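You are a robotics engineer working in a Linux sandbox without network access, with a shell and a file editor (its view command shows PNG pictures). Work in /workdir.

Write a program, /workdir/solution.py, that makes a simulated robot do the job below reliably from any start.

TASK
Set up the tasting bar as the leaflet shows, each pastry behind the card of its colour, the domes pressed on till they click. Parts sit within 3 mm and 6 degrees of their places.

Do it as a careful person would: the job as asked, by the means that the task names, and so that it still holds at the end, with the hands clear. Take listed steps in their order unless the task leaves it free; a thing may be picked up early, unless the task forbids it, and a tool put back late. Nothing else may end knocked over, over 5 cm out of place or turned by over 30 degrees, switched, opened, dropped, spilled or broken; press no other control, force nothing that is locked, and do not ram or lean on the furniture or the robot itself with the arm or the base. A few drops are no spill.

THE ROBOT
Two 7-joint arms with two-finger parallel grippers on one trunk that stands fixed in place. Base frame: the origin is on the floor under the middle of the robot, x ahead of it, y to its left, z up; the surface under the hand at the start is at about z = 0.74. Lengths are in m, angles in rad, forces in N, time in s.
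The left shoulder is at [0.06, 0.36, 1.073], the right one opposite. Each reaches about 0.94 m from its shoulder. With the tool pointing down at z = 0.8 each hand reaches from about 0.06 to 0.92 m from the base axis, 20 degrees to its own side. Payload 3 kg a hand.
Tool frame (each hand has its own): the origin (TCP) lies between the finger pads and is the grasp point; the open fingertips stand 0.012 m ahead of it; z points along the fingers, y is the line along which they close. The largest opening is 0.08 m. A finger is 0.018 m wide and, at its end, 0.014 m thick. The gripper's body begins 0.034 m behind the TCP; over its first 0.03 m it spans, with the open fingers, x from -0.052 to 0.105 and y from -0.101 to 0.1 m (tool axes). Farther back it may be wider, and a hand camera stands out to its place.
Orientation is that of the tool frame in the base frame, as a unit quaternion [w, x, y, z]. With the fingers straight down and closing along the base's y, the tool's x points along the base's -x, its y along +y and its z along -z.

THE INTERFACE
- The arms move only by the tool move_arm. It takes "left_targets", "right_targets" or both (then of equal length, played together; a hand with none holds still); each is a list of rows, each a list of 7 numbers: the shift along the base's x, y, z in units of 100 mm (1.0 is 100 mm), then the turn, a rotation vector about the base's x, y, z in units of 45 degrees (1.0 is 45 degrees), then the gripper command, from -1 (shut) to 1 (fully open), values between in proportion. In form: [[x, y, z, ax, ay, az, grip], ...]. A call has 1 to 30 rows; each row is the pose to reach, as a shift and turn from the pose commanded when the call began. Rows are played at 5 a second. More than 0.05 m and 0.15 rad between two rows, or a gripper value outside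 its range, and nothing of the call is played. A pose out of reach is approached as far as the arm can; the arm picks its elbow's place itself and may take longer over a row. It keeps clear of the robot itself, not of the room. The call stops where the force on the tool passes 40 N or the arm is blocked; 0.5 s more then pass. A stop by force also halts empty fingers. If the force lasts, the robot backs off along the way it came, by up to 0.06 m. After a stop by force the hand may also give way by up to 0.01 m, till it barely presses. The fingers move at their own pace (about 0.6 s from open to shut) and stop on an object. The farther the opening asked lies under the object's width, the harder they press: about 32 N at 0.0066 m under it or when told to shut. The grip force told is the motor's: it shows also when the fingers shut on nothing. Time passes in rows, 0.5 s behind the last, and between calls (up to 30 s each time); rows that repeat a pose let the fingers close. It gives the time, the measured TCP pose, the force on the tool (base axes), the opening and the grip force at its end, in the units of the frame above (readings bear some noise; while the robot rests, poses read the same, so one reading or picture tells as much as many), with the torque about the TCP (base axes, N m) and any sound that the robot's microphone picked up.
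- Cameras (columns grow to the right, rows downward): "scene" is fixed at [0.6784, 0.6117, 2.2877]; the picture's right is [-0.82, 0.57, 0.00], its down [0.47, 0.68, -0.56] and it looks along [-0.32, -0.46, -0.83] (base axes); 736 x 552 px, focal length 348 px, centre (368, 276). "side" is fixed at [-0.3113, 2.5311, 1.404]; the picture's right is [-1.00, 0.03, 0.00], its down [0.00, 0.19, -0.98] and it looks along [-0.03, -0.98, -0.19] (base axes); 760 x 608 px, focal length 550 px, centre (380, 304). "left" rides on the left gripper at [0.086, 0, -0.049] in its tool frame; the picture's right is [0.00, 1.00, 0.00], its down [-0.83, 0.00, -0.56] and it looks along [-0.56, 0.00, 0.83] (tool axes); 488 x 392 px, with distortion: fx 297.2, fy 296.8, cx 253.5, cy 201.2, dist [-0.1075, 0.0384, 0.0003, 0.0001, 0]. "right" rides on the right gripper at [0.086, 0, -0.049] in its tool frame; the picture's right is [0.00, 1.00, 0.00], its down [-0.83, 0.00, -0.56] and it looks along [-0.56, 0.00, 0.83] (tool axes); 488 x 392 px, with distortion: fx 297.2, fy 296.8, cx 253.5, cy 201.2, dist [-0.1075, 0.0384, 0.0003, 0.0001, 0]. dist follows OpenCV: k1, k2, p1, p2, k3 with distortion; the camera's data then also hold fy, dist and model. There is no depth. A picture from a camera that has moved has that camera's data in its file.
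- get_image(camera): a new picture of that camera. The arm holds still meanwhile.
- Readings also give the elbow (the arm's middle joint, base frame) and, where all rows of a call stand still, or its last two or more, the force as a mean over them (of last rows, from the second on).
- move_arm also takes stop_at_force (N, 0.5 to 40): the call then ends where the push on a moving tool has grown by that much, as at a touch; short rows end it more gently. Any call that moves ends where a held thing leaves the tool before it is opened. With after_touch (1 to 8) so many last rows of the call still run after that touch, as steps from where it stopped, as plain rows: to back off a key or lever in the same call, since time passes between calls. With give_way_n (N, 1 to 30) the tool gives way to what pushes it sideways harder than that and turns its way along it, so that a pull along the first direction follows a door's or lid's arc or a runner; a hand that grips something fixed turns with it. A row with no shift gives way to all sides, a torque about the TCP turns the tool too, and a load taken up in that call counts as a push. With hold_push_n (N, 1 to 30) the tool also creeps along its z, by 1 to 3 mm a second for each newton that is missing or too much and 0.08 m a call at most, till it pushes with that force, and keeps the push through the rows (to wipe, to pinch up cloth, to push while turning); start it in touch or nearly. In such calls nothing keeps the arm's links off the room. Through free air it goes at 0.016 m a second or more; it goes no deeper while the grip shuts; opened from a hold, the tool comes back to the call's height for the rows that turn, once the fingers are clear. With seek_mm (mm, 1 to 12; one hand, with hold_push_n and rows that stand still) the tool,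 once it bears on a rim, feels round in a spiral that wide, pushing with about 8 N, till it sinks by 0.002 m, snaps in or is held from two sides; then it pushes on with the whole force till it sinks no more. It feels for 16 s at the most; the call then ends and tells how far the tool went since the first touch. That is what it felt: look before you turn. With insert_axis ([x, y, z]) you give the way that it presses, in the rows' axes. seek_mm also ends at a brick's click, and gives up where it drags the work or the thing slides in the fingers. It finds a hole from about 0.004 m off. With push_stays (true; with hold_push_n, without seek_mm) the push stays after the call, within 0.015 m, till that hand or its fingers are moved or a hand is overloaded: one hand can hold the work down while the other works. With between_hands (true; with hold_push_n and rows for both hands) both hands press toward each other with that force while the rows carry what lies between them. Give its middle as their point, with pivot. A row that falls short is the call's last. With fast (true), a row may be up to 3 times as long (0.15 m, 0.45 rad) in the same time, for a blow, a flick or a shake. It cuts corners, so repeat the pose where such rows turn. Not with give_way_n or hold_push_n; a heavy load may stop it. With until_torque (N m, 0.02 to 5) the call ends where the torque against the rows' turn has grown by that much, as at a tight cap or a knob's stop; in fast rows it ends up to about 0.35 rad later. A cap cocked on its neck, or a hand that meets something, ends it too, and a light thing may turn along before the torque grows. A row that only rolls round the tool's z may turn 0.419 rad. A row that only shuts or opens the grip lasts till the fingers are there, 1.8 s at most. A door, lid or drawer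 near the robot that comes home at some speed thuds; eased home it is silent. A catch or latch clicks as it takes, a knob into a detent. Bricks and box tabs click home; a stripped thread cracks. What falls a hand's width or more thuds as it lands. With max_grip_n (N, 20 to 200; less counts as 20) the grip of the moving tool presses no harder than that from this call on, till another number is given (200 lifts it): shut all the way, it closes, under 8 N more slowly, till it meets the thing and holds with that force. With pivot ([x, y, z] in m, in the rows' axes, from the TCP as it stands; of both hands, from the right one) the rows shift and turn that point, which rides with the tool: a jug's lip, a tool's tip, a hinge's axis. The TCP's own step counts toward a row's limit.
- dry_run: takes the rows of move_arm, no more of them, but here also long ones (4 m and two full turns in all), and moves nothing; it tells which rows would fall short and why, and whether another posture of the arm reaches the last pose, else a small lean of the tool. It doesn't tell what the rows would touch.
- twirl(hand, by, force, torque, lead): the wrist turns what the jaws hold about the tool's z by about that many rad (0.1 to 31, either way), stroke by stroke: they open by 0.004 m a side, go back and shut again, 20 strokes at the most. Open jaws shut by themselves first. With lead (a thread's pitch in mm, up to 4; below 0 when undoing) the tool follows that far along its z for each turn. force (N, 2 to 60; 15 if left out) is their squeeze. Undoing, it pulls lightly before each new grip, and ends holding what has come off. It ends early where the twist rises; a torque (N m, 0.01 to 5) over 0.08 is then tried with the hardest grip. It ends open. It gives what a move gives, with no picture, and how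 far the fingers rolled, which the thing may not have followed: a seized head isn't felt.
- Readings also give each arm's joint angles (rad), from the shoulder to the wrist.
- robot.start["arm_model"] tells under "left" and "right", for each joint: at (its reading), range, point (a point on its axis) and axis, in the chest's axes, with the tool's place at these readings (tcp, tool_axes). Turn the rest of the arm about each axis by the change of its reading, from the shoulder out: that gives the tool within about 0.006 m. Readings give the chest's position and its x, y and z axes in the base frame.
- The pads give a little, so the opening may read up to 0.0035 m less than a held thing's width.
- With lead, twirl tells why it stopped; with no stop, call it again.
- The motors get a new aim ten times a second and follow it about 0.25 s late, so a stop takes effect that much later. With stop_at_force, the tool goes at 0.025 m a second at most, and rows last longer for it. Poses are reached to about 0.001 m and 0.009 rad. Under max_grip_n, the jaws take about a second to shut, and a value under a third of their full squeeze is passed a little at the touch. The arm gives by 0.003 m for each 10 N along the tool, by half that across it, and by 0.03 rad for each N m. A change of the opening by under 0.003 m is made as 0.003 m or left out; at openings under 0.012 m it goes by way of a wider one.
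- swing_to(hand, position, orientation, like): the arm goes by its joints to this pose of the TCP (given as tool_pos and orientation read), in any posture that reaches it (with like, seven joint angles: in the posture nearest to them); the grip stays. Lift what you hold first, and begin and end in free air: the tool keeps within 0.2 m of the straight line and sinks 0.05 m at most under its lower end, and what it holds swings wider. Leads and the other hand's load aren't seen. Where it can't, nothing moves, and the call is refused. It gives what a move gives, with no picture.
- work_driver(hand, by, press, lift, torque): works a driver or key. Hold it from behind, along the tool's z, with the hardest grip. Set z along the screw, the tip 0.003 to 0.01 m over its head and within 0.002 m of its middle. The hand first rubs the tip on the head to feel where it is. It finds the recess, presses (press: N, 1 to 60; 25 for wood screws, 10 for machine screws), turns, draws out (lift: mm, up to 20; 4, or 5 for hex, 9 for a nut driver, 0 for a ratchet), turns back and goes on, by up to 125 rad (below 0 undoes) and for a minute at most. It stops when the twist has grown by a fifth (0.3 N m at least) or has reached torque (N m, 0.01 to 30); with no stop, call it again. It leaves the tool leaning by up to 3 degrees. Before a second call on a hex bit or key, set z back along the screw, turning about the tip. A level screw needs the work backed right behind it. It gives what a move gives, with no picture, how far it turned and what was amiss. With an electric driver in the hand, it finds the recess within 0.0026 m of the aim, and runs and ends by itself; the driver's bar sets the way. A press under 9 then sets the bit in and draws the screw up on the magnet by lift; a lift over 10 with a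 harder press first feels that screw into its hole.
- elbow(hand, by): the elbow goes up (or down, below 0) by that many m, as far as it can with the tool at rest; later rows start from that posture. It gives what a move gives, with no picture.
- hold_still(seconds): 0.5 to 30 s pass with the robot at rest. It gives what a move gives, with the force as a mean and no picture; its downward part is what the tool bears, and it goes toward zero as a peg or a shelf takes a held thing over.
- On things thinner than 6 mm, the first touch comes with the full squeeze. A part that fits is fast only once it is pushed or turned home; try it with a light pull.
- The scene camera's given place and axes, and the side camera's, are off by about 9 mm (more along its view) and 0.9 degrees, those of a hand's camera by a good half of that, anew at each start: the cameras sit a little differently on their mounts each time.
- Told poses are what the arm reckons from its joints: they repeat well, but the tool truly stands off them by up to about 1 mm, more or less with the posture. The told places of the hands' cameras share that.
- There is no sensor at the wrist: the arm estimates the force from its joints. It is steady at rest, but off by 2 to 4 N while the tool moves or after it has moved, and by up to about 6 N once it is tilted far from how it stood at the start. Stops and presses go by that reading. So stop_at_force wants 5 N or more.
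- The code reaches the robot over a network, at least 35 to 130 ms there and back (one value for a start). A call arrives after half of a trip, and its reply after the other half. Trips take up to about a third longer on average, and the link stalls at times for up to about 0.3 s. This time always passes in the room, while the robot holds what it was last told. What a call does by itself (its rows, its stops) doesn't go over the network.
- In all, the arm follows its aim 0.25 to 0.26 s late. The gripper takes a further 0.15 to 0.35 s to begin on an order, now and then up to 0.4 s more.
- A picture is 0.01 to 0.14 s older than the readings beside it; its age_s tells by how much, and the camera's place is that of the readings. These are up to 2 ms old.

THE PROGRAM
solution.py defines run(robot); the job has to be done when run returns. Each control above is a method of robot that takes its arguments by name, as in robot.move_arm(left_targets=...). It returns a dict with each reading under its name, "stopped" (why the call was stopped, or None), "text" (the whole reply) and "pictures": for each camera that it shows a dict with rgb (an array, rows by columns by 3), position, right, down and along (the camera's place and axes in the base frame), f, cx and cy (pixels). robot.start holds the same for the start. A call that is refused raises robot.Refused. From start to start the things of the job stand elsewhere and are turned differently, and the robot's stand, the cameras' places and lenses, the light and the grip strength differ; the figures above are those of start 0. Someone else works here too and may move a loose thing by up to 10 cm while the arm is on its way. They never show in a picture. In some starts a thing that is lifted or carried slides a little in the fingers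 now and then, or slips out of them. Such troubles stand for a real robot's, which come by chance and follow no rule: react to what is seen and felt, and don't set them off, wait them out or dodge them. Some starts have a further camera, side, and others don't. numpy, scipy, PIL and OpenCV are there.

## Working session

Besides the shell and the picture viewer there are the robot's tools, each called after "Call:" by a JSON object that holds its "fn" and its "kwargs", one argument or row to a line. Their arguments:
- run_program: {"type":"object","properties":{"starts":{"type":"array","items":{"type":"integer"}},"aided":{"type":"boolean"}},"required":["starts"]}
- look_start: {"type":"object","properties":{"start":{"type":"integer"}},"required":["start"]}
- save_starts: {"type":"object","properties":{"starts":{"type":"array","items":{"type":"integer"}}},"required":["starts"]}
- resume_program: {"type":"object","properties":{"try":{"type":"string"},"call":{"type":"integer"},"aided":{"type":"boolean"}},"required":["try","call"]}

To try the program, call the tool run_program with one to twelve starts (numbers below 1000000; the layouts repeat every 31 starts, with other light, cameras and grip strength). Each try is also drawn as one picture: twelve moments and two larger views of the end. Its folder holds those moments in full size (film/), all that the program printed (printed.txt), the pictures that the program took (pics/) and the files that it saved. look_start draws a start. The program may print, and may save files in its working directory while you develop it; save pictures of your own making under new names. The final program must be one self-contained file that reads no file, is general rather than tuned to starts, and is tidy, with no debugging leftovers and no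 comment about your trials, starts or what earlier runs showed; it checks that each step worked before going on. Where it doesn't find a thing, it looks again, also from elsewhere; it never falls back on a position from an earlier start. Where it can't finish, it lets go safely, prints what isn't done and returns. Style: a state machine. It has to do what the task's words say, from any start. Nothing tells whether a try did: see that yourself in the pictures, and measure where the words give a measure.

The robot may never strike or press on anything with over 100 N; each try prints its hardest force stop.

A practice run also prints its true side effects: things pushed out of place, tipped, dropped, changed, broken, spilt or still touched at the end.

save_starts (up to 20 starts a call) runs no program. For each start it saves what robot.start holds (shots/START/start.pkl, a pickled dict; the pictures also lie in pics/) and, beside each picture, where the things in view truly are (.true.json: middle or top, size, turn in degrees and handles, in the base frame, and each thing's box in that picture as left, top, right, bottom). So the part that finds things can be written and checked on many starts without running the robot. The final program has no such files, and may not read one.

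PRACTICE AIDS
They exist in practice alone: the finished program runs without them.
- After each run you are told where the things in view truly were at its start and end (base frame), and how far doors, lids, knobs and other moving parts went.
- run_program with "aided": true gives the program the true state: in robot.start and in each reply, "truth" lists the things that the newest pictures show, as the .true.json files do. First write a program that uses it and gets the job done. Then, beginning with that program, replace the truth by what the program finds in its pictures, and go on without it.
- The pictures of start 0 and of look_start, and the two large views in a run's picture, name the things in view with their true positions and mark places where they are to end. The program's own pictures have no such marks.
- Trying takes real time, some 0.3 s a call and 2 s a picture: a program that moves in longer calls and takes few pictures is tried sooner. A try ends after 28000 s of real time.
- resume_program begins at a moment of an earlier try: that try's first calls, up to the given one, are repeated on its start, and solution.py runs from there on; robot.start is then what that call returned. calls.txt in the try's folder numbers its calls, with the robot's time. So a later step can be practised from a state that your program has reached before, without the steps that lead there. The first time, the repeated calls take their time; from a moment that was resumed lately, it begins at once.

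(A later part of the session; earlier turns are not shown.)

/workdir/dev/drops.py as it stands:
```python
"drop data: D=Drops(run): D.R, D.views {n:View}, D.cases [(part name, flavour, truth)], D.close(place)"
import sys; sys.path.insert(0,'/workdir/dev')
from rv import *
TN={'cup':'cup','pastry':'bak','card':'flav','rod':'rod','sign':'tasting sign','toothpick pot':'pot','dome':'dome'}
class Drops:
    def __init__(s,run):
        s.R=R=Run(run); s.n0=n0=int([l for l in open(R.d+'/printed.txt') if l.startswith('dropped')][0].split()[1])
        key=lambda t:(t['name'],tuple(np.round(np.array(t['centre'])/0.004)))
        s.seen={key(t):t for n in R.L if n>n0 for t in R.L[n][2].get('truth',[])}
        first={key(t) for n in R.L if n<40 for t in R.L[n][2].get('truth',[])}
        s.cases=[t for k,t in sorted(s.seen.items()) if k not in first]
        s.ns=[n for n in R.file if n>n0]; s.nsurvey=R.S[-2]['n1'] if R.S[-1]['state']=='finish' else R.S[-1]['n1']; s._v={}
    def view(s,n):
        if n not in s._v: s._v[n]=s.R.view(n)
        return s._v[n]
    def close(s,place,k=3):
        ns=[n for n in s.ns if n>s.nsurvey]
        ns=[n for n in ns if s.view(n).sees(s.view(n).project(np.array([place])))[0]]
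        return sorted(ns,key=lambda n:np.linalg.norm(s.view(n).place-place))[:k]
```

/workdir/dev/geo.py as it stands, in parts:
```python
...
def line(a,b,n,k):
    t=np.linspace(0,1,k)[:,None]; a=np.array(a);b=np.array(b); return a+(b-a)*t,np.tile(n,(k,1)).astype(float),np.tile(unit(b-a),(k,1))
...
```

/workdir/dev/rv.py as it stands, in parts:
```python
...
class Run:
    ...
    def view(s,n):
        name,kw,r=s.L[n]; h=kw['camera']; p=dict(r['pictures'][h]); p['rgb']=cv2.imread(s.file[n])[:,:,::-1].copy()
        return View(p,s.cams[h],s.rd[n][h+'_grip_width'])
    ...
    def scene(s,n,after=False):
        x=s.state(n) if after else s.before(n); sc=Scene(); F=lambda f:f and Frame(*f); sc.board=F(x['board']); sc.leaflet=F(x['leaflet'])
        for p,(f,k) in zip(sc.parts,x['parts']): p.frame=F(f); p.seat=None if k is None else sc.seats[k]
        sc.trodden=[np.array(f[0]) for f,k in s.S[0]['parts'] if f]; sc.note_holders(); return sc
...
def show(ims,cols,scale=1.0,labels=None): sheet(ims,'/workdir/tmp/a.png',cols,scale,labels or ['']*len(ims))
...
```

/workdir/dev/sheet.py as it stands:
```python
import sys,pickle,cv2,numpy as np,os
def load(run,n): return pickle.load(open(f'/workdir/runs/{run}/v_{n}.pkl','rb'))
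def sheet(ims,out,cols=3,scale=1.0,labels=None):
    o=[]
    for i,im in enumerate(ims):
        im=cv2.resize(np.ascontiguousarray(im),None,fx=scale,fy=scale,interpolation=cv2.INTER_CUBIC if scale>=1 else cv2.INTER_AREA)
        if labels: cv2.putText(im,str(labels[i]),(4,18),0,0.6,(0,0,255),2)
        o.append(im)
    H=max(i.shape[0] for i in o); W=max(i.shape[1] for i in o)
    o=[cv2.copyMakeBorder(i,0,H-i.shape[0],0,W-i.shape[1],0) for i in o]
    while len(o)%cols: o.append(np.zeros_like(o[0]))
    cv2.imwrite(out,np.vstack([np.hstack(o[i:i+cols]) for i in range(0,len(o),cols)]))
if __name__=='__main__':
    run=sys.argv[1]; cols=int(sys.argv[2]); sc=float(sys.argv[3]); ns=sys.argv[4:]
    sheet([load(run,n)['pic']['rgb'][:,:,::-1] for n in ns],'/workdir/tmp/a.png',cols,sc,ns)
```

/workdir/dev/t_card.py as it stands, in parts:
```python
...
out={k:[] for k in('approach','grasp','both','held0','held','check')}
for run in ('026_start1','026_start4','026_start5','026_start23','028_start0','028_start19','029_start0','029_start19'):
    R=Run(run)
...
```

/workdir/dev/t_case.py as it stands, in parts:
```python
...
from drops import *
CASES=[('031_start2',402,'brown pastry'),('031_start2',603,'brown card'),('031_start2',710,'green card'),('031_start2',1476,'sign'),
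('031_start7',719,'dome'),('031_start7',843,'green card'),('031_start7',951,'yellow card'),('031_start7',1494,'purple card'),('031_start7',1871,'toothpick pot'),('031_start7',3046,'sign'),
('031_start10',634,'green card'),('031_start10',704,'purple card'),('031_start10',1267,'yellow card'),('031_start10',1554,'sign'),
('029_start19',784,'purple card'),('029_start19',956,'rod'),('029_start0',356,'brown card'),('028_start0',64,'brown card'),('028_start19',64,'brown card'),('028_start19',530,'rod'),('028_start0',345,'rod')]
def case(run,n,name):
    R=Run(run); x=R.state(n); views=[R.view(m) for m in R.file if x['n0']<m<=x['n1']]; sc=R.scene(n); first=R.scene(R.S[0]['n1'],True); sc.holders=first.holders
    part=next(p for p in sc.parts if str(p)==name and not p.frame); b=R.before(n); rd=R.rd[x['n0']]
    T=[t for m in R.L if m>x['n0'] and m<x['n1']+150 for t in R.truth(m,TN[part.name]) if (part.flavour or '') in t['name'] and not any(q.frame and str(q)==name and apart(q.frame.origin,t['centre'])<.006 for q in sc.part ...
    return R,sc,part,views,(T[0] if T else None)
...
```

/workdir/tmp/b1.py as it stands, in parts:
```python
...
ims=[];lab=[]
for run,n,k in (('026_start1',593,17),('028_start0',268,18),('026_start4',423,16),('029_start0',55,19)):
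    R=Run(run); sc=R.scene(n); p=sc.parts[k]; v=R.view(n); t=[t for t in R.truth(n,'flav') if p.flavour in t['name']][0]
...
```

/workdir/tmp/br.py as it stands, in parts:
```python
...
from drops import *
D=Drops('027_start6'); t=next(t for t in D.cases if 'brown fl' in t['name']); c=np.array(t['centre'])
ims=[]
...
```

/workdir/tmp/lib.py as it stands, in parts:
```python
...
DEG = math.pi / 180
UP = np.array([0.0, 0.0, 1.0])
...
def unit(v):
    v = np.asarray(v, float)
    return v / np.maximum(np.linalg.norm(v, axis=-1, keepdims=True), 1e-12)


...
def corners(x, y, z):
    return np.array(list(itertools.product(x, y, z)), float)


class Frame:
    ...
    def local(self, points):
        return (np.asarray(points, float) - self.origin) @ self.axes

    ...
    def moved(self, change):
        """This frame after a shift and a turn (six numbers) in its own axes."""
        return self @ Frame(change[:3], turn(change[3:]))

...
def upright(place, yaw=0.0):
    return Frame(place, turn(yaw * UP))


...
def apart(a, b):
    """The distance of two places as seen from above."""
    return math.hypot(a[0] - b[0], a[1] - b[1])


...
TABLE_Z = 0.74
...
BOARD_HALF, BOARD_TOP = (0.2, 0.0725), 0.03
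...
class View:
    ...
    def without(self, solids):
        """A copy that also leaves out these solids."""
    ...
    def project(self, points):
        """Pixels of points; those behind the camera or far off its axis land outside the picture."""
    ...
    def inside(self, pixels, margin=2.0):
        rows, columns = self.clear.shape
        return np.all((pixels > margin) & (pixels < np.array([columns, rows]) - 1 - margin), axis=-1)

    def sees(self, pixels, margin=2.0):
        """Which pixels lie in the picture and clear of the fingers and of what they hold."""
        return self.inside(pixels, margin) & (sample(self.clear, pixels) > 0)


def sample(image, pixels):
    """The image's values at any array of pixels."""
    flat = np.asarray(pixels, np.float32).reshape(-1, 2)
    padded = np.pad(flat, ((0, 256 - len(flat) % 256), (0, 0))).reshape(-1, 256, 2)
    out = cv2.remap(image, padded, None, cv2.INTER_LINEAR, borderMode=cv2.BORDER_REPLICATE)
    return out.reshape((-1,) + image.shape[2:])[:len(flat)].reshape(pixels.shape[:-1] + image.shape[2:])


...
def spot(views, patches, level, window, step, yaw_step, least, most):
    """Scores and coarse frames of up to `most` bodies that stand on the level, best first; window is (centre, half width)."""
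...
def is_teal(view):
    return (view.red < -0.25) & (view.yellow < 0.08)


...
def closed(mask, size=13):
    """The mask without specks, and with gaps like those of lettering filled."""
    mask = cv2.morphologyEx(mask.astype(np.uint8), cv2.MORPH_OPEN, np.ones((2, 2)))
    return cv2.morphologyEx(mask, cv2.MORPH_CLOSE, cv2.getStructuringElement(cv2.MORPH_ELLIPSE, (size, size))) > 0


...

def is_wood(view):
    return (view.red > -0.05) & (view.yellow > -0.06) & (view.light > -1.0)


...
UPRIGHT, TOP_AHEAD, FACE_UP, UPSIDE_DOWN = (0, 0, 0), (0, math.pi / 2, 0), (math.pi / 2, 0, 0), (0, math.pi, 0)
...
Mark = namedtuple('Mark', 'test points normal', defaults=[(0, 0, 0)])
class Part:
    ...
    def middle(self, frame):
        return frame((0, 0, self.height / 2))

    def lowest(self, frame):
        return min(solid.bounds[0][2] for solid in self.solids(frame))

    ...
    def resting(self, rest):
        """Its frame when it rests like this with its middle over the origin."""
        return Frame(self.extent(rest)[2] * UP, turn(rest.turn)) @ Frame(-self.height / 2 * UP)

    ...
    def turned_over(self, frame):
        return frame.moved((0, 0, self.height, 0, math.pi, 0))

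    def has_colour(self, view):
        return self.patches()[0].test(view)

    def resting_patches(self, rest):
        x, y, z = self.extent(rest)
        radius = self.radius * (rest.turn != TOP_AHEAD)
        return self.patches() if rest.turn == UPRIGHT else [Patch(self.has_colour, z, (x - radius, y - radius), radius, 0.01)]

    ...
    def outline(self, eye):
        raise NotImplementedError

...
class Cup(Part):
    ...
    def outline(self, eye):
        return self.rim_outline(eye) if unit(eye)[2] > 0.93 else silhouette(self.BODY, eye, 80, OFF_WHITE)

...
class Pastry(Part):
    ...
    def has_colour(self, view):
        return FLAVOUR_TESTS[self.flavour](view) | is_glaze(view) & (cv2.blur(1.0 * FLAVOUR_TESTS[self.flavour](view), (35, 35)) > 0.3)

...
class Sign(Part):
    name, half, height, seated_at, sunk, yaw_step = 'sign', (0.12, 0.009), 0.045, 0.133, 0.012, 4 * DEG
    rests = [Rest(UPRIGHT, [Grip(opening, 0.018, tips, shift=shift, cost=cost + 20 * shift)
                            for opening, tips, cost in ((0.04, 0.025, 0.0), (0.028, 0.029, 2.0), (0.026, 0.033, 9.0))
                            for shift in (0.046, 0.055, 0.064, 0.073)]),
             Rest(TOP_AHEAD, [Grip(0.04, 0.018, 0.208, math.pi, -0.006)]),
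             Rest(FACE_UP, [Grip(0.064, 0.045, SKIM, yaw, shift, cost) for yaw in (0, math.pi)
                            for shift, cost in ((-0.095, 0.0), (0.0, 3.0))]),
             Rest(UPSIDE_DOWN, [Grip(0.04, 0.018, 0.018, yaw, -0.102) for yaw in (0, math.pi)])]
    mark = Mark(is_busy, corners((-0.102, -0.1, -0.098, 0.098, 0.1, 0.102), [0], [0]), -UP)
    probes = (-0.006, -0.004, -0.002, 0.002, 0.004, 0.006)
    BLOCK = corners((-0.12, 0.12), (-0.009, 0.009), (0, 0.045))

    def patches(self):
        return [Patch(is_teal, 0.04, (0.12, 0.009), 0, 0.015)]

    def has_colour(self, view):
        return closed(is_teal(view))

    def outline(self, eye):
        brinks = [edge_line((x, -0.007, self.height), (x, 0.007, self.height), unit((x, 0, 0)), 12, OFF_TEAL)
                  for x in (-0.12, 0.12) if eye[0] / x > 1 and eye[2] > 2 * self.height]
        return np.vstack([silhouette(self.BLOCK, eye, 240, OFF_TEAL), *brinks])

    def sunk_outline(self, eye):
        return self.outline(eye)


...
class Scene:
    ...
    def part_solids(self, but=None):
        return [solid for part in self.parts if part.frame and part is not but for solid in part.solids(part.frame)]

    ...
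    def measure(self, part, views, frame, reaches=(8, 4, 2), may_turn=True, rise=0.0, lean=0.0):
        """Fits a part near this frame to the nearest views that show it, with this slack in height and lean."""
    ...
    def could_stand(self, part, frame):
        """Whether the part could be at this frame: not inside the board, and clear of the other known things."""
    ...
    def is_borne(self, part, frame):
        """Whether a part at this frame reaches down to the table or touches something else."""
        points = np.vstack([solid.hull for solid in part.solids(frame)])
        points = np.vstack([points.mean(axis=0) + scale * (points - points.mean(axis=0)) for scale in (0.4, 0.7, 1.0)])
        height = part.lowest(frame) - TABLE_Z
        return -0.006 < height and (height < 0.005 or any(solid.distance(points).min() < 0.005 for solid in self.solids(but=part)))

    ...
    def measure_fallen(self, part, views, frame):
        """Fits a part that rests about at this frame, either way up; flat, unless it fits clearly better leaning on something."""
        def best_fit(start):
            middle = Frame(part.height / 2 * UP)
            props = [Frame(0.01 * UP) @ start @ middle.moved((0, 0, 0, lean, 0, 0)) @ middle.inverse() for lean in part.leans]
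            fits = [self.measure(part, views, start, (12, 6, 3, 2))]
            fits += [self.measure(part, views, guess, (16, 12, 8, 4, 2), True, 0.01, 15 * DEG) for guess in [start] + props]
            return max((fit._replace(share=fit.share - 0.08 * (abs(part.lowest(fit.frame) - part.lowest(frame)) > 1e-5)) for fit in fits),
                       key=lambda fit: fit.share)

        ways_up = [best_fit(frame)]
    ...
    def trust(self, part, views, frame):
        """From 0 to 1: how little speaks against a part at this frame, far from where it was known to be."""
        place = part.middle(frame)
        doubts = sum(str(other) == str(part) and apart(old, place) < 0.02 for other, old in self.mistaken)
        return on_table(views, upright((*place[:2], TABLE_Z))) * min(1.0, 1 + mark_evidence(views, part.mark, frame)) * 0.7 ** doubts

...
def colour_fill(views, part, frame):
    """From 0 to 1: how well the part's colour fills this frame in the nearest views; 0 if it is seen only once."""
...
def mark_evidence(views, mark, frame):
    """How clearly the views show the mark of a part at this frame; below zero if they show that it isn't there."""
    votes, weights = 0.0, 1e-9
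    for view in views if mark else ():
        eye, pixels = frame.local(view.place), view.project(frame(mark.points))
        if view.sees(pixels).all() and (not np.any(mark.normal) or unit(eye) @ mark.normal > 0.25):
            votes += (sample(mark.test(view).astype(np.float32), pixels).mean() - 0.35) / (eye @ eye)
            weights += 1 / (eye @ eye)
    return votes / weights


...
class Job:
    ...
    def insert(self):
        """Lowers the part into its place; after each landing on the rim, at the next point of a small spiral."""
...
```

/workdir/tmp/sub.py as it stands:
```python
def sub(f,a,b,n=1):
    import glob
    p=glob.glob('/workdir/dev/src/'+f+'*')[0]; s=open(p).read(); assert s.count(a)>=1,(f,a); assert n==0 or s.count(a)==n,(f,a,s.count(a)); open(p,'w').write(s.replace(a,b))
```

```bash
cd /workdir && cat dev/src/10_view*
```

```text
# ---------------------------------------------------------------- pictures

class Camera:
    """What is known about a hand camera: its told seat in the tool, the correction to it, its colour cast."""

    def __init__(self, picture, tool):
        self.seat = tool.inverse() @ told_frame(picture)
        self.correction = np.zeros(6)
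        self.table_tint = None


def told_frame(picture):
    u, _, vt = np.linalg.svd(np.array([picture['right'], picture['down'], picture['along']], float).T)
    return Frame(picture['position'], u @ vt)


class View:
    """One picture of a hand camera, with its colours scaled so that the table top is (1, 1, 1)."""

    def __init__(self, picture, camera, opening):
        self.camera, self.opening = camera, opening
        self.told = told_frame(picture)
        self.tool = self.told @ camera.seat.inverse()
        self.focal = np.array([picture['f'], picture.get('fy', picture['f'])])
        self.centre = np.array([picture['cx'], picture['cy']])
        self.dist = np.array(picture.get('dist', np.zeros(5)), float)
        self.clear = np.ones(picture['rgb'].shape[:2], np.uint8)
        self.update()
        rgb = cv2.GaussianBlur(picture['rgb'].astype(np.float32), (0, 0), 0.6) + 4.0
        self.colour = rgb / self.table_colour(rgb)
        log = np.log(cv2.GaussianBlur(self.colour, (0, 0), 0.7))
        self.light, self.red, self.yellow = log.mean(axis=2), log[..., 0] - log[..., 1], log[..., 1] - log[..., 2]

    def correct(self, correction):
        self.frame = self.told.moved(correction)
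        self.place = self.frame.origin

    def update(self):
        """Applies the camera's correction and leaves out the fingers."""
        self.correct(self.camera.correction)
        self.clear[:] = 1
        for side in (1, -1):
            for piece in finger_pieces(side, self.opening):
                self.hide(self.tool(piece))

    def table_colour(self, rgb):
        x, y = np.meshgrid(np.arange(*WORK_X, 0.005), np.arange(*WORK_Y, 0.005))
        pixels = self.project(np.stack([x, y, 0 * x + TABLE_Z], -1))
        seen = np.log(sample(rgb, np.vstack([pixels[self.sees(pixels)], self.centre])))
        tints = -np.diff(seen, axis=1)
        tint = np.median(tints, axis=0) if self.camera.table_tint is None else self.camera.table_tint
        level = np.median(seen[:, 1])
        for radius in ((0.15, 0.08, 0.05) if self.camera.table_tint is None else (0.04,)):
            near = np.linalg.norm(tints - tint, axis=1) < radius
            if near.sum() > 0.1 * len(near):
                tint, level = np.median(tints[near], axis=0), np.median(seen[near, 1])
        if self.camera.table_tint is None:
            self.camera.table_tint = tint
        return np.exp(level + np.array([tint[0], 0, -tint[1]])).astype(np.float32)

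    def hide(self, points, margin=3):
        """Leaves out what lies behind the convex body with these corner points."""
        hull = cv2.convexHull(np.clip(self.project(points), -2000, 2000).round().astype(np.int32))
        cv2.fillConvexPoly(self.clear, hull, 0)
        cv2.polylines(self.clear, [hull], True, 0, 2 * margin + 1)

    def without(self, solids):
        """A copy that also leaves out these solids."""
        view = copy.copy(self)
        view.clear = self.clear.copy()
        for solid in solids:
            points = solid.hull[self.frame.local(solid.hull)[:, 2] > 0.005]
            if len(points) > 2:
                view.hide(points, 1)
        return view

    def project(self, points):
        """Pixels of points; those behind the camera or far off its axis land outside the picture."""
        q = self.frame.local(points)
        depth = np.maximum(q[..., 2], 1e-4)
        x, y = np.clip(q[..., 0] / depth, -9, 9), np.clip(q[..., 1] / depth, -9, 9)
        r2 = np.minimum(x * x + y * y, 2.5)
        k1, k2, p1, p2, k3 = self.dist
        gain = 1 + r2 * (k1 + r2 * (k2 + r2 * k3))
        xy = np.stack([x * gain + 2 * p1 * x * y + p2 * (r2 + 2 * x * x),
                       y * gain + p1 * (r2 + 2 * y * y) + 2 * p2 * x * y], -1)
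        return xy * self.focal + self.centre

    def rays(self, pixels):
        k = np.array([[self.focal[0], 0, self.centre[0]], [0, self.focal[1], self.centre[1]], [0, 0, 1]])
        n = cv2.undistortPointsIter(np.asarray(pixels, float).reshape(-1, 1, 2), k, self.dist, None, None,
                                    (cv2.TERM_CRITERIA_COUNT, 15, 0)).reshape(-1, 2)
        return unit(np.c_[n, np.ones(len(n))] @ self.frame.axes.T)

    def on_level(self, pixels, z):
        d = self.rays(pixels)
        return self.place + d * ((z - self.place[2]) / np.minimum(d[:, 2], -1e-3))[:, None]

    def inside(self, pixels, margin=2.0):
        rows, columns = self.clear.shape
        return np.all((pixels > margin) & (pixels < np.array([columns, rows]) - 1 - margin), axis=-1)

    def sees(self, pixels, margin=2.0):
        """Which pixels lie in the picture and clear of the fingers and of what they hold."""
        return self.inside(pixels, margin) & (sample(self.clear, pixels) > 0)


def sample(image, pixels):
    """The image's values at any array of pixels."""
    flat = np.asarray(pixels, np.float32).reshape(-1, 2)
    padded = np.pad(flat, ((0, 256 - len(flat) % 256), (0, 0))).reshape(-1, 256, 2)
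    out = cv2.remap(image, padded, None, cv2.INTER_LINEAR, borderMode=cv2.BORDER_REPLICATE)
    return out.reshape((-1,) + image.shape[2:])[:len(flat)].reshape(pixels.shape[:-1] + image.shape[2:])


def finger_pieces(side, opening):
    """A finger as two convex pieces, in the tool frame."""
    inner = opening / 2
    tip = corners((-0.009, 0.0095), (inner, inner + 0.0145), (-0.007, 0.0095))
    shank = np.vstack([corners((-0.009, 0.0105), (inner + 0.007, inner + 0.016), (-0.007,)),
                       corners((-0.011, 0.011), (inner + 0.010, inner + 0.028), (-0.030,))])
    return [piece * [1, side, 1] for piece in (tip, shank)]
```

```bash
cd /workdir && cat > tmp/dbg_fall.py <<'E'
import sys; sys.path.insert(0,'/workdir/dev')
from t_case import *
i=int(sys.argv[1]); run,n,name=CASES[i]
R,sc,part,views,t=case(run,n,name); print(t and (t['centre'],t['yaw'],t['tilt']), len(views))
sc.parts=[p for p in sc.parts if p.frame or p is part]
bare=[v.without(sc.part_solids()) for v in views]
for rest,height in itertools.product(part.rests,(0.0,0.02,BOARD_TOP,0.055)):
    ys=part.yaw_step or (rest.turn==TOP_AHEAD)*6*DEG
    for s,place in spot(bare,part.resting_patches(rest),TABLE_Z+height,None,0.003,ys,0.1,4):
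        if t and apart(place.origin,t['centre'])>0.08: continue
        f,share,count,seen=sc.measure_fallen(part,views,place@part.resting(rest))
        print(np.round(np.array(rest.turn)/DEG),height,'score %.2f'%s,np.round(place.origin,3),round(place.yaw/DEG),'share %.2f'%share,count,'tilt %.0f'%(f.tilt/DEG),'err',t and np.round((part.middle(f)-t['centre'])*1e3),sc.is_borne(part,f),sc.could_stand(part,f),'fill %.2f trust %.2f mark %.2f'%(colour_fill(bare,part,f),sc.trust(part,views,f),mark_evidence(views,part.mark,f)))
if t:
    near=sorted([v for v in views if v.inside(v.project(np.array(t['centre'])))],key=lambda v:np.linalg.norm(v.place-t['centre']))[:4]
    ims=[]
    for v in near:
        im=np.clip(v.colour[:,:,::-1]*150,0,255).astype(np.uint8).copy(); p=v.project(np.array(t['centre'])); cv2.circle(im,(int(p[0]),int(p[1])),4,(0,0,255),1); ims.append(im)
    for v in near: ims.append(cv2.cvtColor((part.has_colour(v)*255).astype(np.uint8),cv2.COLOR_GRAY2BGR))
    show(ims,4,0.8)
E
python3 tmp/dbg_fall.py 9
```

```text
([0.482, 0.04, 0.749], -88.0, 90) 15
[0. 0. 0.] 0.0 score 0.41 [0.475 0.04  0.74 ] 92 share 0.62 521 tilt 42 err [-0.  0. -2.] False True fill 0.51 trust 1.00 mark 0.00
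[0. 0. 0.] 0.02 score 0.27 [0.481 0.037 0.76 ] 92 share 0.62 523 tilt 42 err [-0.  0. -2.] False True fill 0.51 trust 1.00 mark 0.00
[0. 0. 0.] 0.03 score 0.23 [0.502 0.046 0.77 ] 96 share 0.51 434 tilt 7 err [11.  0. 31.] False True fill 0.58 trust 1.00 mark 0.00
[0. 0. 0.] 0.055 score 0.24 [0.505 0.043 0.795] 96 share 0.51 435 tilt 8 err [11.  0. 31.] False True fill 0.58 trust 1.00 mark 0.00
[ 0. 90.  0.] 0.02 score 0.40 [0.502 0.046 0.76 ] 92 share 0.10 69 tilt 92 err [ 20.   2. 130.] False True fill 0.17 trust 1.00 mark 0.25
[ 0. 90.  0.] 0.03 score 0.43 [0.502 0.085 0.77 ] 92 share 0.08 22 tilt 90 err [ 20.  45. 141.] False True fill 0.16 trust 0.85 mark -0.15
[ 0. 90.  0.] 0.03 score 0.41 [0.502 0.055 0.77 ] 92 share 0.09 33 tilt 90 err [ 17.  12. 141.] False True fill 0.03 trust 1.00 mark 0.11
[ 0. 90.  0.] 0.055 score 0.52 [0.505 0.07  0.795] 92 share 0.04 12 tilt 90 err [ 21.  32. 166.] False True fill 0.00 trust 1.00 mark 0.32
[90.  0.  0.] 0.0 score 0.56 [0.481 0.04  0.74 ] 92 share 0.75 609 tilt 81 err [-1.  0. -3.] False True fill 0.60 trust 1.00 mark 0.65
[90.  0.  0.] 0.02 score 0.65 [0.487 0.04  0.76 ] 92 share 0.75 608 tilt 81 err [-1.  0. -3.] False True fill 0.60 trust 1.00 mark 0.65
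[90.  0.  0.] 0.03 score 0.57 [0.487 0.04  0.77 ] 92 share 0.75 609 tilt 81 err [-1.  0. -3.] False True fill 0.60 trust 1.00 mark 0.65
[90.  0.  0.] 0.055 score 0.43 [0.493 0.043 0.795] 92 share 0.75 608 tilt 81 err [-1.  0. -3.] False True fill 0.60 trust 1.00 mark 0.65
[  0. 180.   0.] 0.0 score 0.56 [0.469 0.04  0.74 ] 92 share 0.42 350 tilt 12 err [-18.  -1. -14.] False True fill 1.00 trust 0.98 mark 0.00
[  0. 180.   0.] 0.02 score 0.39 [0.475 0.049 0.76 ] 92 share 0.18 123 tilt 180 err [-2. 21. 34.] False True fill 0.70 trust 0.68 mark -0.32
[  0. 180.   0.] 0.03 score 0.33 [0.478 0.055 0.77 ] 92 share 0.18 117 tilt 180 err [ 0. 25. 44.] False True fill 0.49 trust 0.73 mark -0.27
[  0. 180.   0.] 0.055 score 0.29 [0.502 0.043 0.795] 92 share 0.62 520 tilt 42 err [-0.  0. -2.] False True fill 0.51 trust 1.00 mark 0.00
```

View /workdir/tmp/a.png

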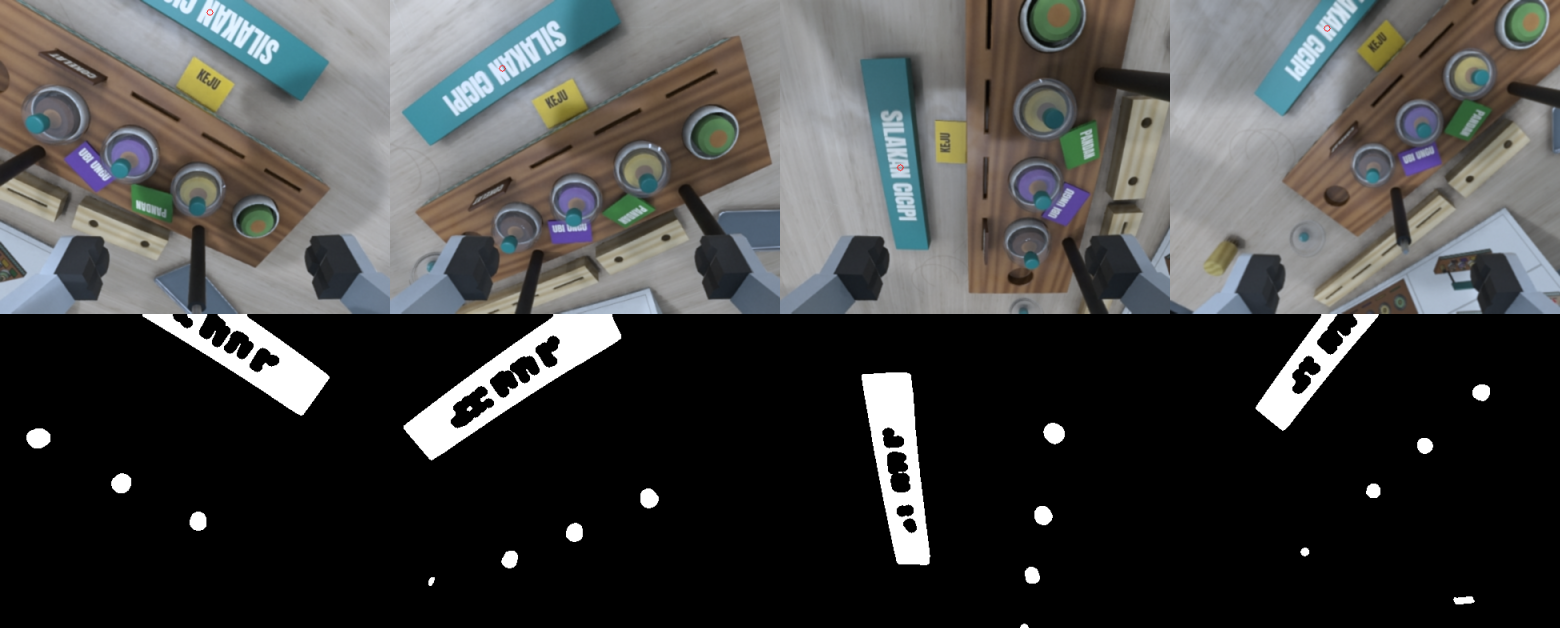

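```bash
cd /workdir && grep -n "def draw" -A14 dev/runs.py; cat > tmp/dbg2.py <<'E'
import sys; sys.path.insert(0,'/workdir/dev')
from t_case import *
run,n,name=CASES[9]
R,sc,part,views,t=case(run,n,name)
sc.parts=[p for p in sc.parts if p.frame or p is part]
f0=upright((.482,.04,.74),-88*DEG)@part.resting(part.rests[2])
for f in (f0,part.turned_over(f0)):
    fit=sc.measure(part,views,f,(12,6,3,2)); print(fit[1:],part.middle(fit.frame),fit.frame.yaw/DEG,mark_evidence(views,part.mark,fit.frame))
near=sorted([v for v in views if v.inside(v.project(np.array(t['centre'])))],key=lambda v:np.linalg.norm(v.place-t['centre']))[:4]
ims=[]
for v in near:
    im=cv2.resize(np.clip(v.colour[:,:,::-1]*150,0,255).astype(np.uint8),None,fx=2,fy=2)
    o=part.outline(fit.frame.local(v.place))
    for p in v.project(fit.frame(o[:,:3])): cv2.circle(im,(int(2*p[0]+1),int(2*p[1]+1)),1,(0,0,255),-1)
    ims.append(im)
show(ims,2,0.8)
E
python3 tmp/dbg2.py
```

```text
57:def draw(v,outline,frame,scale=2,crop=None,col=(0,0,255)):
58-    im=bgr(v); im=cv2.resize(im,None,fx=scale,fy=scale,interpolation=cv2.INTER_CUBIC); px=(v.project(frame(outline[:,:3]))+0.5)*scale-0.5
59-    for q in px: cv2.circle(im,tuple(np.clip(q,-9999,9999).round().astype(int).tolist()),1,col,-1)
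60-    if crop:
61-        c=np.clip(np.median(px,axis=0),crop//2,np.array(im.shape[1::-1])-crop//2).astype(int); im=im[c[1]-crop//2:c[1]+crop//2,c[0]-crop//2:c[0]+crop//2]
62-    return im
63-def side(v,c,nx,ny,res,grid=5,gain=150):
64-    d=np.array(c)-v.place; d[2]=0; d/=np.linalg.norm(d); ex=np.array([d[1],-d[0],0]); ey=np.array([0,0,1.])
65-    gx,gy=np.meshgrid((np.arange(nx)-nx//2)*res,-(np.arange(ny)-ny//2)*res)
66-    uv=v.project(np.array(c)+gx[...,None]*ex+gy[...,None]*ey).astype(np.float32)
67-    im=cv2.remap(bgr(v,gain),uv[...,0],uv[...,1],cv2.INTER_CUBIC); k=grid/1000/res
68-    for i in range(-40,41):
69-        x=int(round(nx//2+i*k)); y=int(round(ny//2-i*k))
70-        if i%2==0: cv2.putText(im,str(i*grid),(x-10,12),0,.35,(0,0,255)); cv2.putText(im,str(i*grid),(0,y+4),0,.35,(0,0,255))
71-        for j in range(-40,41): cv2.circle(im,(x,int(round(ny//2-j*k))),1,(0,0,255),-1)
(0.6971350613915416, 511, 733) [0.48229821 0.04040052 0.749     ] -87.63746215407683 0.6499999761317123
(0.6930422919508867, 508, 733) [0.48230576 0.04040389 0.749     ] 92.36888606986926 0.0
```

View /workdir/tmp/a.png

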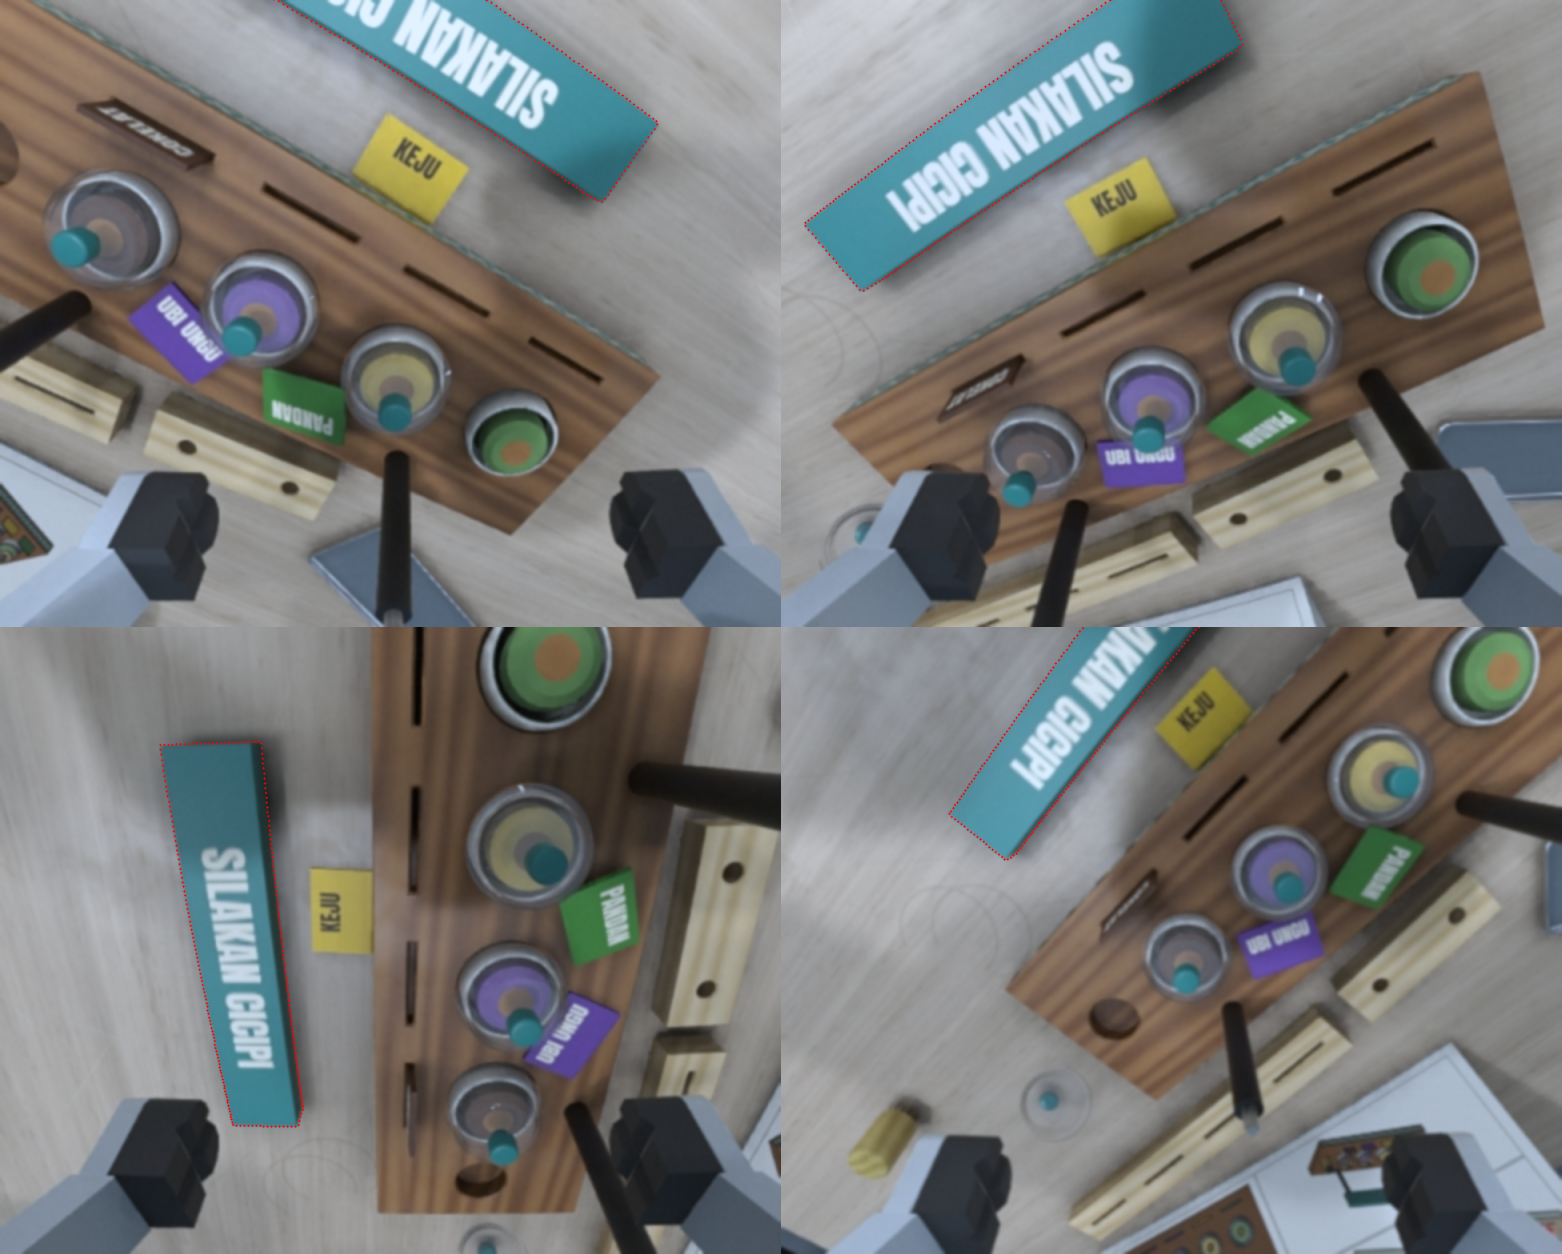

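```bash
cd /workdir && cat > tmp/dbg3.py <<'E'
import sys; sys.path.insert(0,'/workdir/dev')
from t_case import *
ims=[]
def face(v,f):
    eye=f.local(v.place); s=-np.sign(eye[1])
    gx,gz=np.meshgrid(np.arange(-90,90,.25)*1e-3,np.arange(45,0,-.25)*1e-3)
    P=np.dstack([gx*s,0*gx-.009*s,gz]); return sample(v.colour,v.project(f(P))),v.sees(v.project(f(P))).mean(),abs(unit(eye)[1])
run,n,name=CASES[9]
R,sc,part,views,t=case(run,n,name)
f=part.turned_over(upright((.4823,.0404,.74),-87.63*DEG)@part.resting(part.rests[2]))
L=[face(v,f) for v in views]; L=[a for a,b,c in L if b>.99][:3]
ims+=L; ims.append(L[0][::-1,::-1])
for run in ('026_start1','026_start23','031_start2','027_start6'):
    R=Run(run); n1=R.S[0]['n1']; sc=R.scene(n1,True); f=sc.parts[0].frame
    L=[face(R.view(m),f) for m in R.file if m<=n1]; L=sorted([x for x in L if x[1]>.99],key=lambda x:-x[2])
    ims.append(L[0][0]); print(run,[round(x[2],2) for x in L])
out=[]
for im in ims:
    im=np.clip(im[:,:,::-1]*150,0,255).astype(np.uint8).copy()
    for x in range(-80,81,10): cv2.putText(im,str(x),((x+90)*4-8,12),0,.35,(0,0,255)); cv2.line(im,((x+90)*4,14),((x+90)*4,24),(0,0,255))
    for z in range(5,45,5): cv2.putText(im,str(z),(0,(45-z)*4+4),0,.35,(0,0,255))
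    out.append(im)
show(out,2,1.0)
E
python3 tmp/dbg3.py
```

```text
026_start1 [np.float64(0.53), np.float64(0.22), np.float64(0.08)]
026_start23 [np.float64(0.47), np.float64(0.47), np.float64(0.18), np.float64(0.16)]
031_start2 [np.float64(0.38), np.float64(0.35), np.float64(0.29), np.float64(0.23), np.float64(0.15)]
027_start6 [np.float64(0.31), np.float64(0.01)]
```

View /workdir/tmp/a.png

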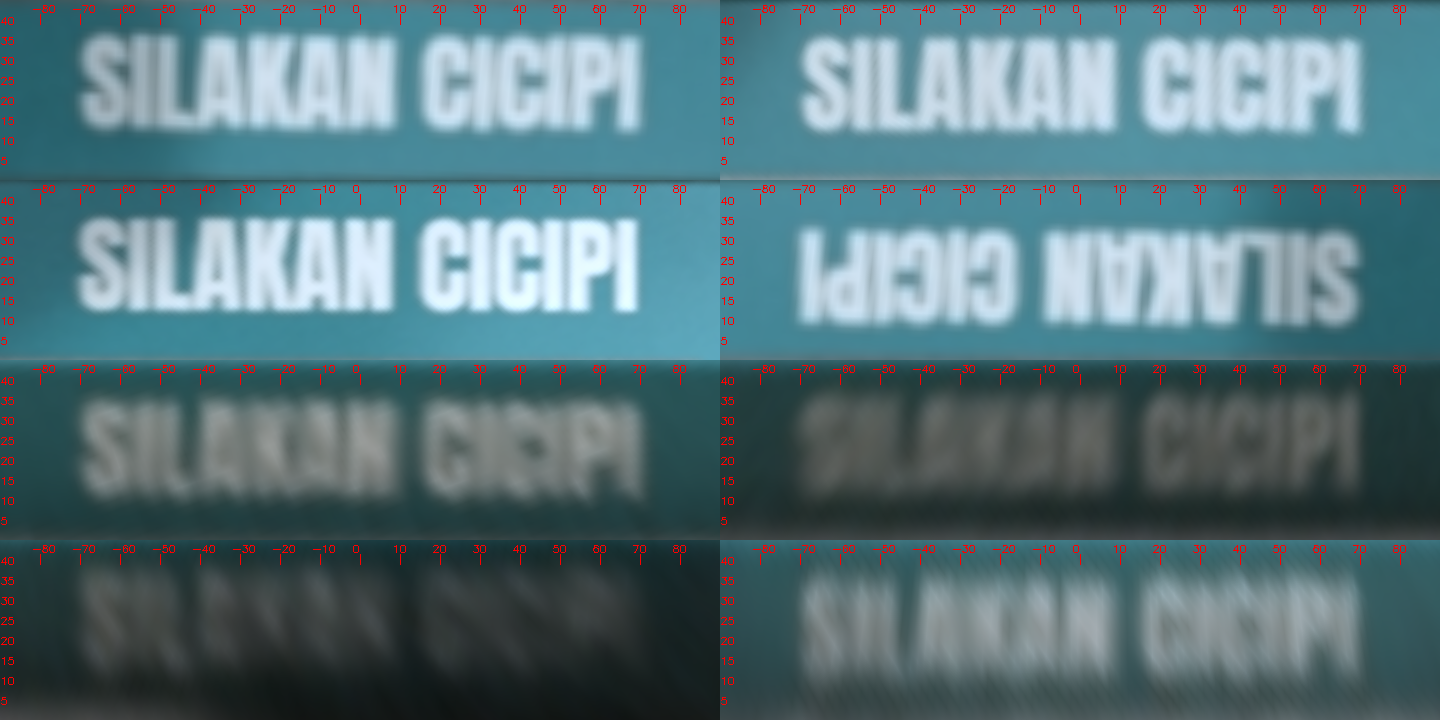

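```bash
cd /workdir
cat > tmp/e1.py <<'E'
import sys; sys.path.insert(0,'/workdir/tmp')
from sub import sub
sub('25',"""    mark = Mark(is_busy, corners((-0.102, -0.1, -0.098, 0.098, 0.1, 0.102), [0], [0]), -UP)
""","""    mark = Mark(is_darker, corners((0.0115, 0.0125), [-0.009], np.linspace(0.016, 0.03, 8)), (0, -1, 0))    # between its two words
""")
sub('25',"""def is_wood(view):""","""def is_darker(view):
    return view.light < cv2.blur(view.light, (13, 13)) - 0.04


def is_wood(view):""")
sub('25',"return closed(is_teal(view))","return closed(is_teal(view), 25)")
sub('30',"""        eye, pixels = frame.local(view.place), view.project(frame(mark.points))
""","""        front = frame.moved((0, 0, 0, 0, 0, math.pi * (frame.local(view.place)[1] > 0)))
        eye, pixels = front.local(view.place), view.project(front(mark.points))
""")
sub('30',"""            return max((fit._replace(share=fit.share - 0.08 * (abs(part.lowest(fit.frame) - part.lowest(frame)) > 1e-5)) for fit in fits),
                       key=lambda fit: fit.share)
""","""            lows = [part.lowest(fit.frame) for fit in fits]
            costs = [0.08 * (abs(low - part.lowest(frame)) > 1e-5) + 40 * max(0.0, TABLE_Z - 0.001 - low) for low in lows]
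            return max((fit._replace(share=fit.share - cost) for fit, cost in zip(fits, costs)), key=lambda fit: fit.share)
""")
E
python3 tmp/e1.py; (python3 dev/t_case.py sign > tmp/o1.txt 2>&1 &  python3 tmp/dbg_fall.py 3 > tmp/o2.txt 2>&1; wait); cat tmp/o1.txt tmp/o2.txt
```

```text
3 31_2 sign truth ([0.665, 0.01, 0.81], 43): t45 err[2, -1, 1] 37s NO PLAN 37s
9 31_7 sign truth ([0.482, 0.04, 0.749], 90): t90 err[0, 0, 0] 33s r28>-62[14] l-42>48[21] r0>0[4] 40s
13 31_10 sign truth ([0.426, 0.001, 0.749], 90): t61 err[-1, 0, 7] 27s NO PLAN 28s
([0.665, 0.01, 0.81], -80.0, 43) 15
[0. 0. 0.] 0.0 score 0.33 [ 0.706 -0.035  0.74 ] 92 share 0.71 484 tilt 169 err [ 15.   3. -10.] True True fill 1.00 trust 0.53 mark -0.04
[0. 0. 0.] 0.02 score 0.44 [ 0.694 -0.038  0.76 ] 92 share 0.51 398 tilt 169 err [ 23. -41. -17.] True True fill 1.00 trust 0.61 mark 0.03
[0. 0. 0.] 0.02 score 0.28 [0.682 0.082 0.76 ] 96 share 0.32 325 tilt 9 err [-1. 85.  3.] True True fill 0.53 trust 0.67 mark 0.10
[0. 0. 0.] 0.03 score 0.52 [0.682 0.013 0.77 ] 96 share 0.71 486 tilt 169 err [ 15.   3. -10.] True True fill 1.00 trust 0.52 mark -0.06
[0. 0. 0.] 0.055 score 0.52 [0.67  0.019 0.795] 96 share 0.81 861 tilt 45 err [ 2. -1.  1.] True True fill 1.00 trust 0.56 mark 0.64
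[ 0. 90.  0.] 0.0 score 0.36 [ 0.631 -0.005  0.74 ] 96 share 0.08 37 tilt 90 err [-36. -12.  50.] True True fill 0.00 trust 0.61 mark -0.20
[ 0. 90.  0.] 0.02 score 0.37 [ 0.625 -0.008  0.76 ] 92 share 0.09 39 tilt 90 err [-40. -14.  70.] True True fill 0.00 trust 0.82 mark 0.09
[ 0. 90.  0.] 0.02 score 0.37 [0.619 0.073 0.76 ] 96 share 0.05 26 tilt 90 err [-44.  63.  70.] True True fill 0.00 trust 0.67 mark -0.15
[ 0. 90.  0.] 0.03 score 0.39 [ 0.625 -0.029  0.77 ] 92 share 0.12 54 tilt 90 err [-40. -40.  80.] True True fill 0.00 trust 0.76 mark -0.11
[ 0. 90.  0.] 0.03 score 0.38 [0.622 0.043 0.77 ] 132 share 0.10 44 tilt 90 err [-41.  37.  80.] True True fill 0.00 trust 0.75 mark 0.08
[ 0. 90.  0.] 0.055 score 0.59 [ 0.613 -0.005  0.795] 92 share 0.13 48 tilt 90 err [-50. -22. 105.] True True fill 0.00 trust 0.79 mark -0.11
[ 0. 90.  0.] 0.055 score 0.52 [0.61  0.049 0.795] 92 share 0.19 52 tilt 90 err [-54.  40. 105.] True True fill 0.00 trust 0.78 mark -0.14
[ 0. 90.  0.] 0.055 score 0.42 [0.646 0.07  0.795] 96 share 0.18 105 tilt 94 err [-20.  62. 144.] False True fill 0.20 trust 0.56 mark -0.15
[90.  0.  0.] 0.0 score 0.33 [ 0.691 -0.038  0.74 ] 100 share 0.68 717 tilt 78 err [ 2. -0. -1.] True True fill 1.00 trust 0.56 mark 0.44
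[90.  0.  0.] 0.02 score 0.39 [0.676 0.01  0.76 ] 96 share 0.69 689 tilt 78 err [ 2. -0. -1.] True True fill 1.00 trust 0.56 mark 0.44
[90.  0.  0.] 0.03 score 0.43 [ 0.676 -0.005  0.77 ] 96 share 0.68 732 tilt 78 err [ 2. -0. -1.] True True fill 1.00 trust 0.56 mark 0.44
[90.  0.  0.] 0.055 score 0.53 [ 0.673 -0.002  0.795] 96 share 0.68 731 tilt 78 err [ 2. -0. -1.] True True fill 1.00 trust 0.56 mark 0.44
[  0. 180.   0.] 0.0 score 0.24 [0.667 0.01  0.74 ] 96 share 0.26 248 tilt 180 err [ 12.  -1. -47.] True False fill 1.00 trust 0.53 mark 0.13
[  0. 180.   0.] 0.02 score 0.30 [0.661 0.013 0.76 ] 96 share 0.80 860 tilt 45 err [ 2. -1.  1.] True True fill 1.00 trust 0.56 mark 0.64
[  0. 180.   0.] 0.03 score 0.29 [ 0.661 -0.008  0.77 ] 96 share 0.81 864 tilt 45 err [ 2. -1.  1.] True True fill 1.00 trust 0.56 mark 0.64
[  0. 180.   0.] 0.055 score 0.40 [0.679 0.013 0.795] 96 share 0.69 485 tilt 11 err [ 15.   4. -10.] True True fill 1.00 trust 0.54 mark -0.03
```

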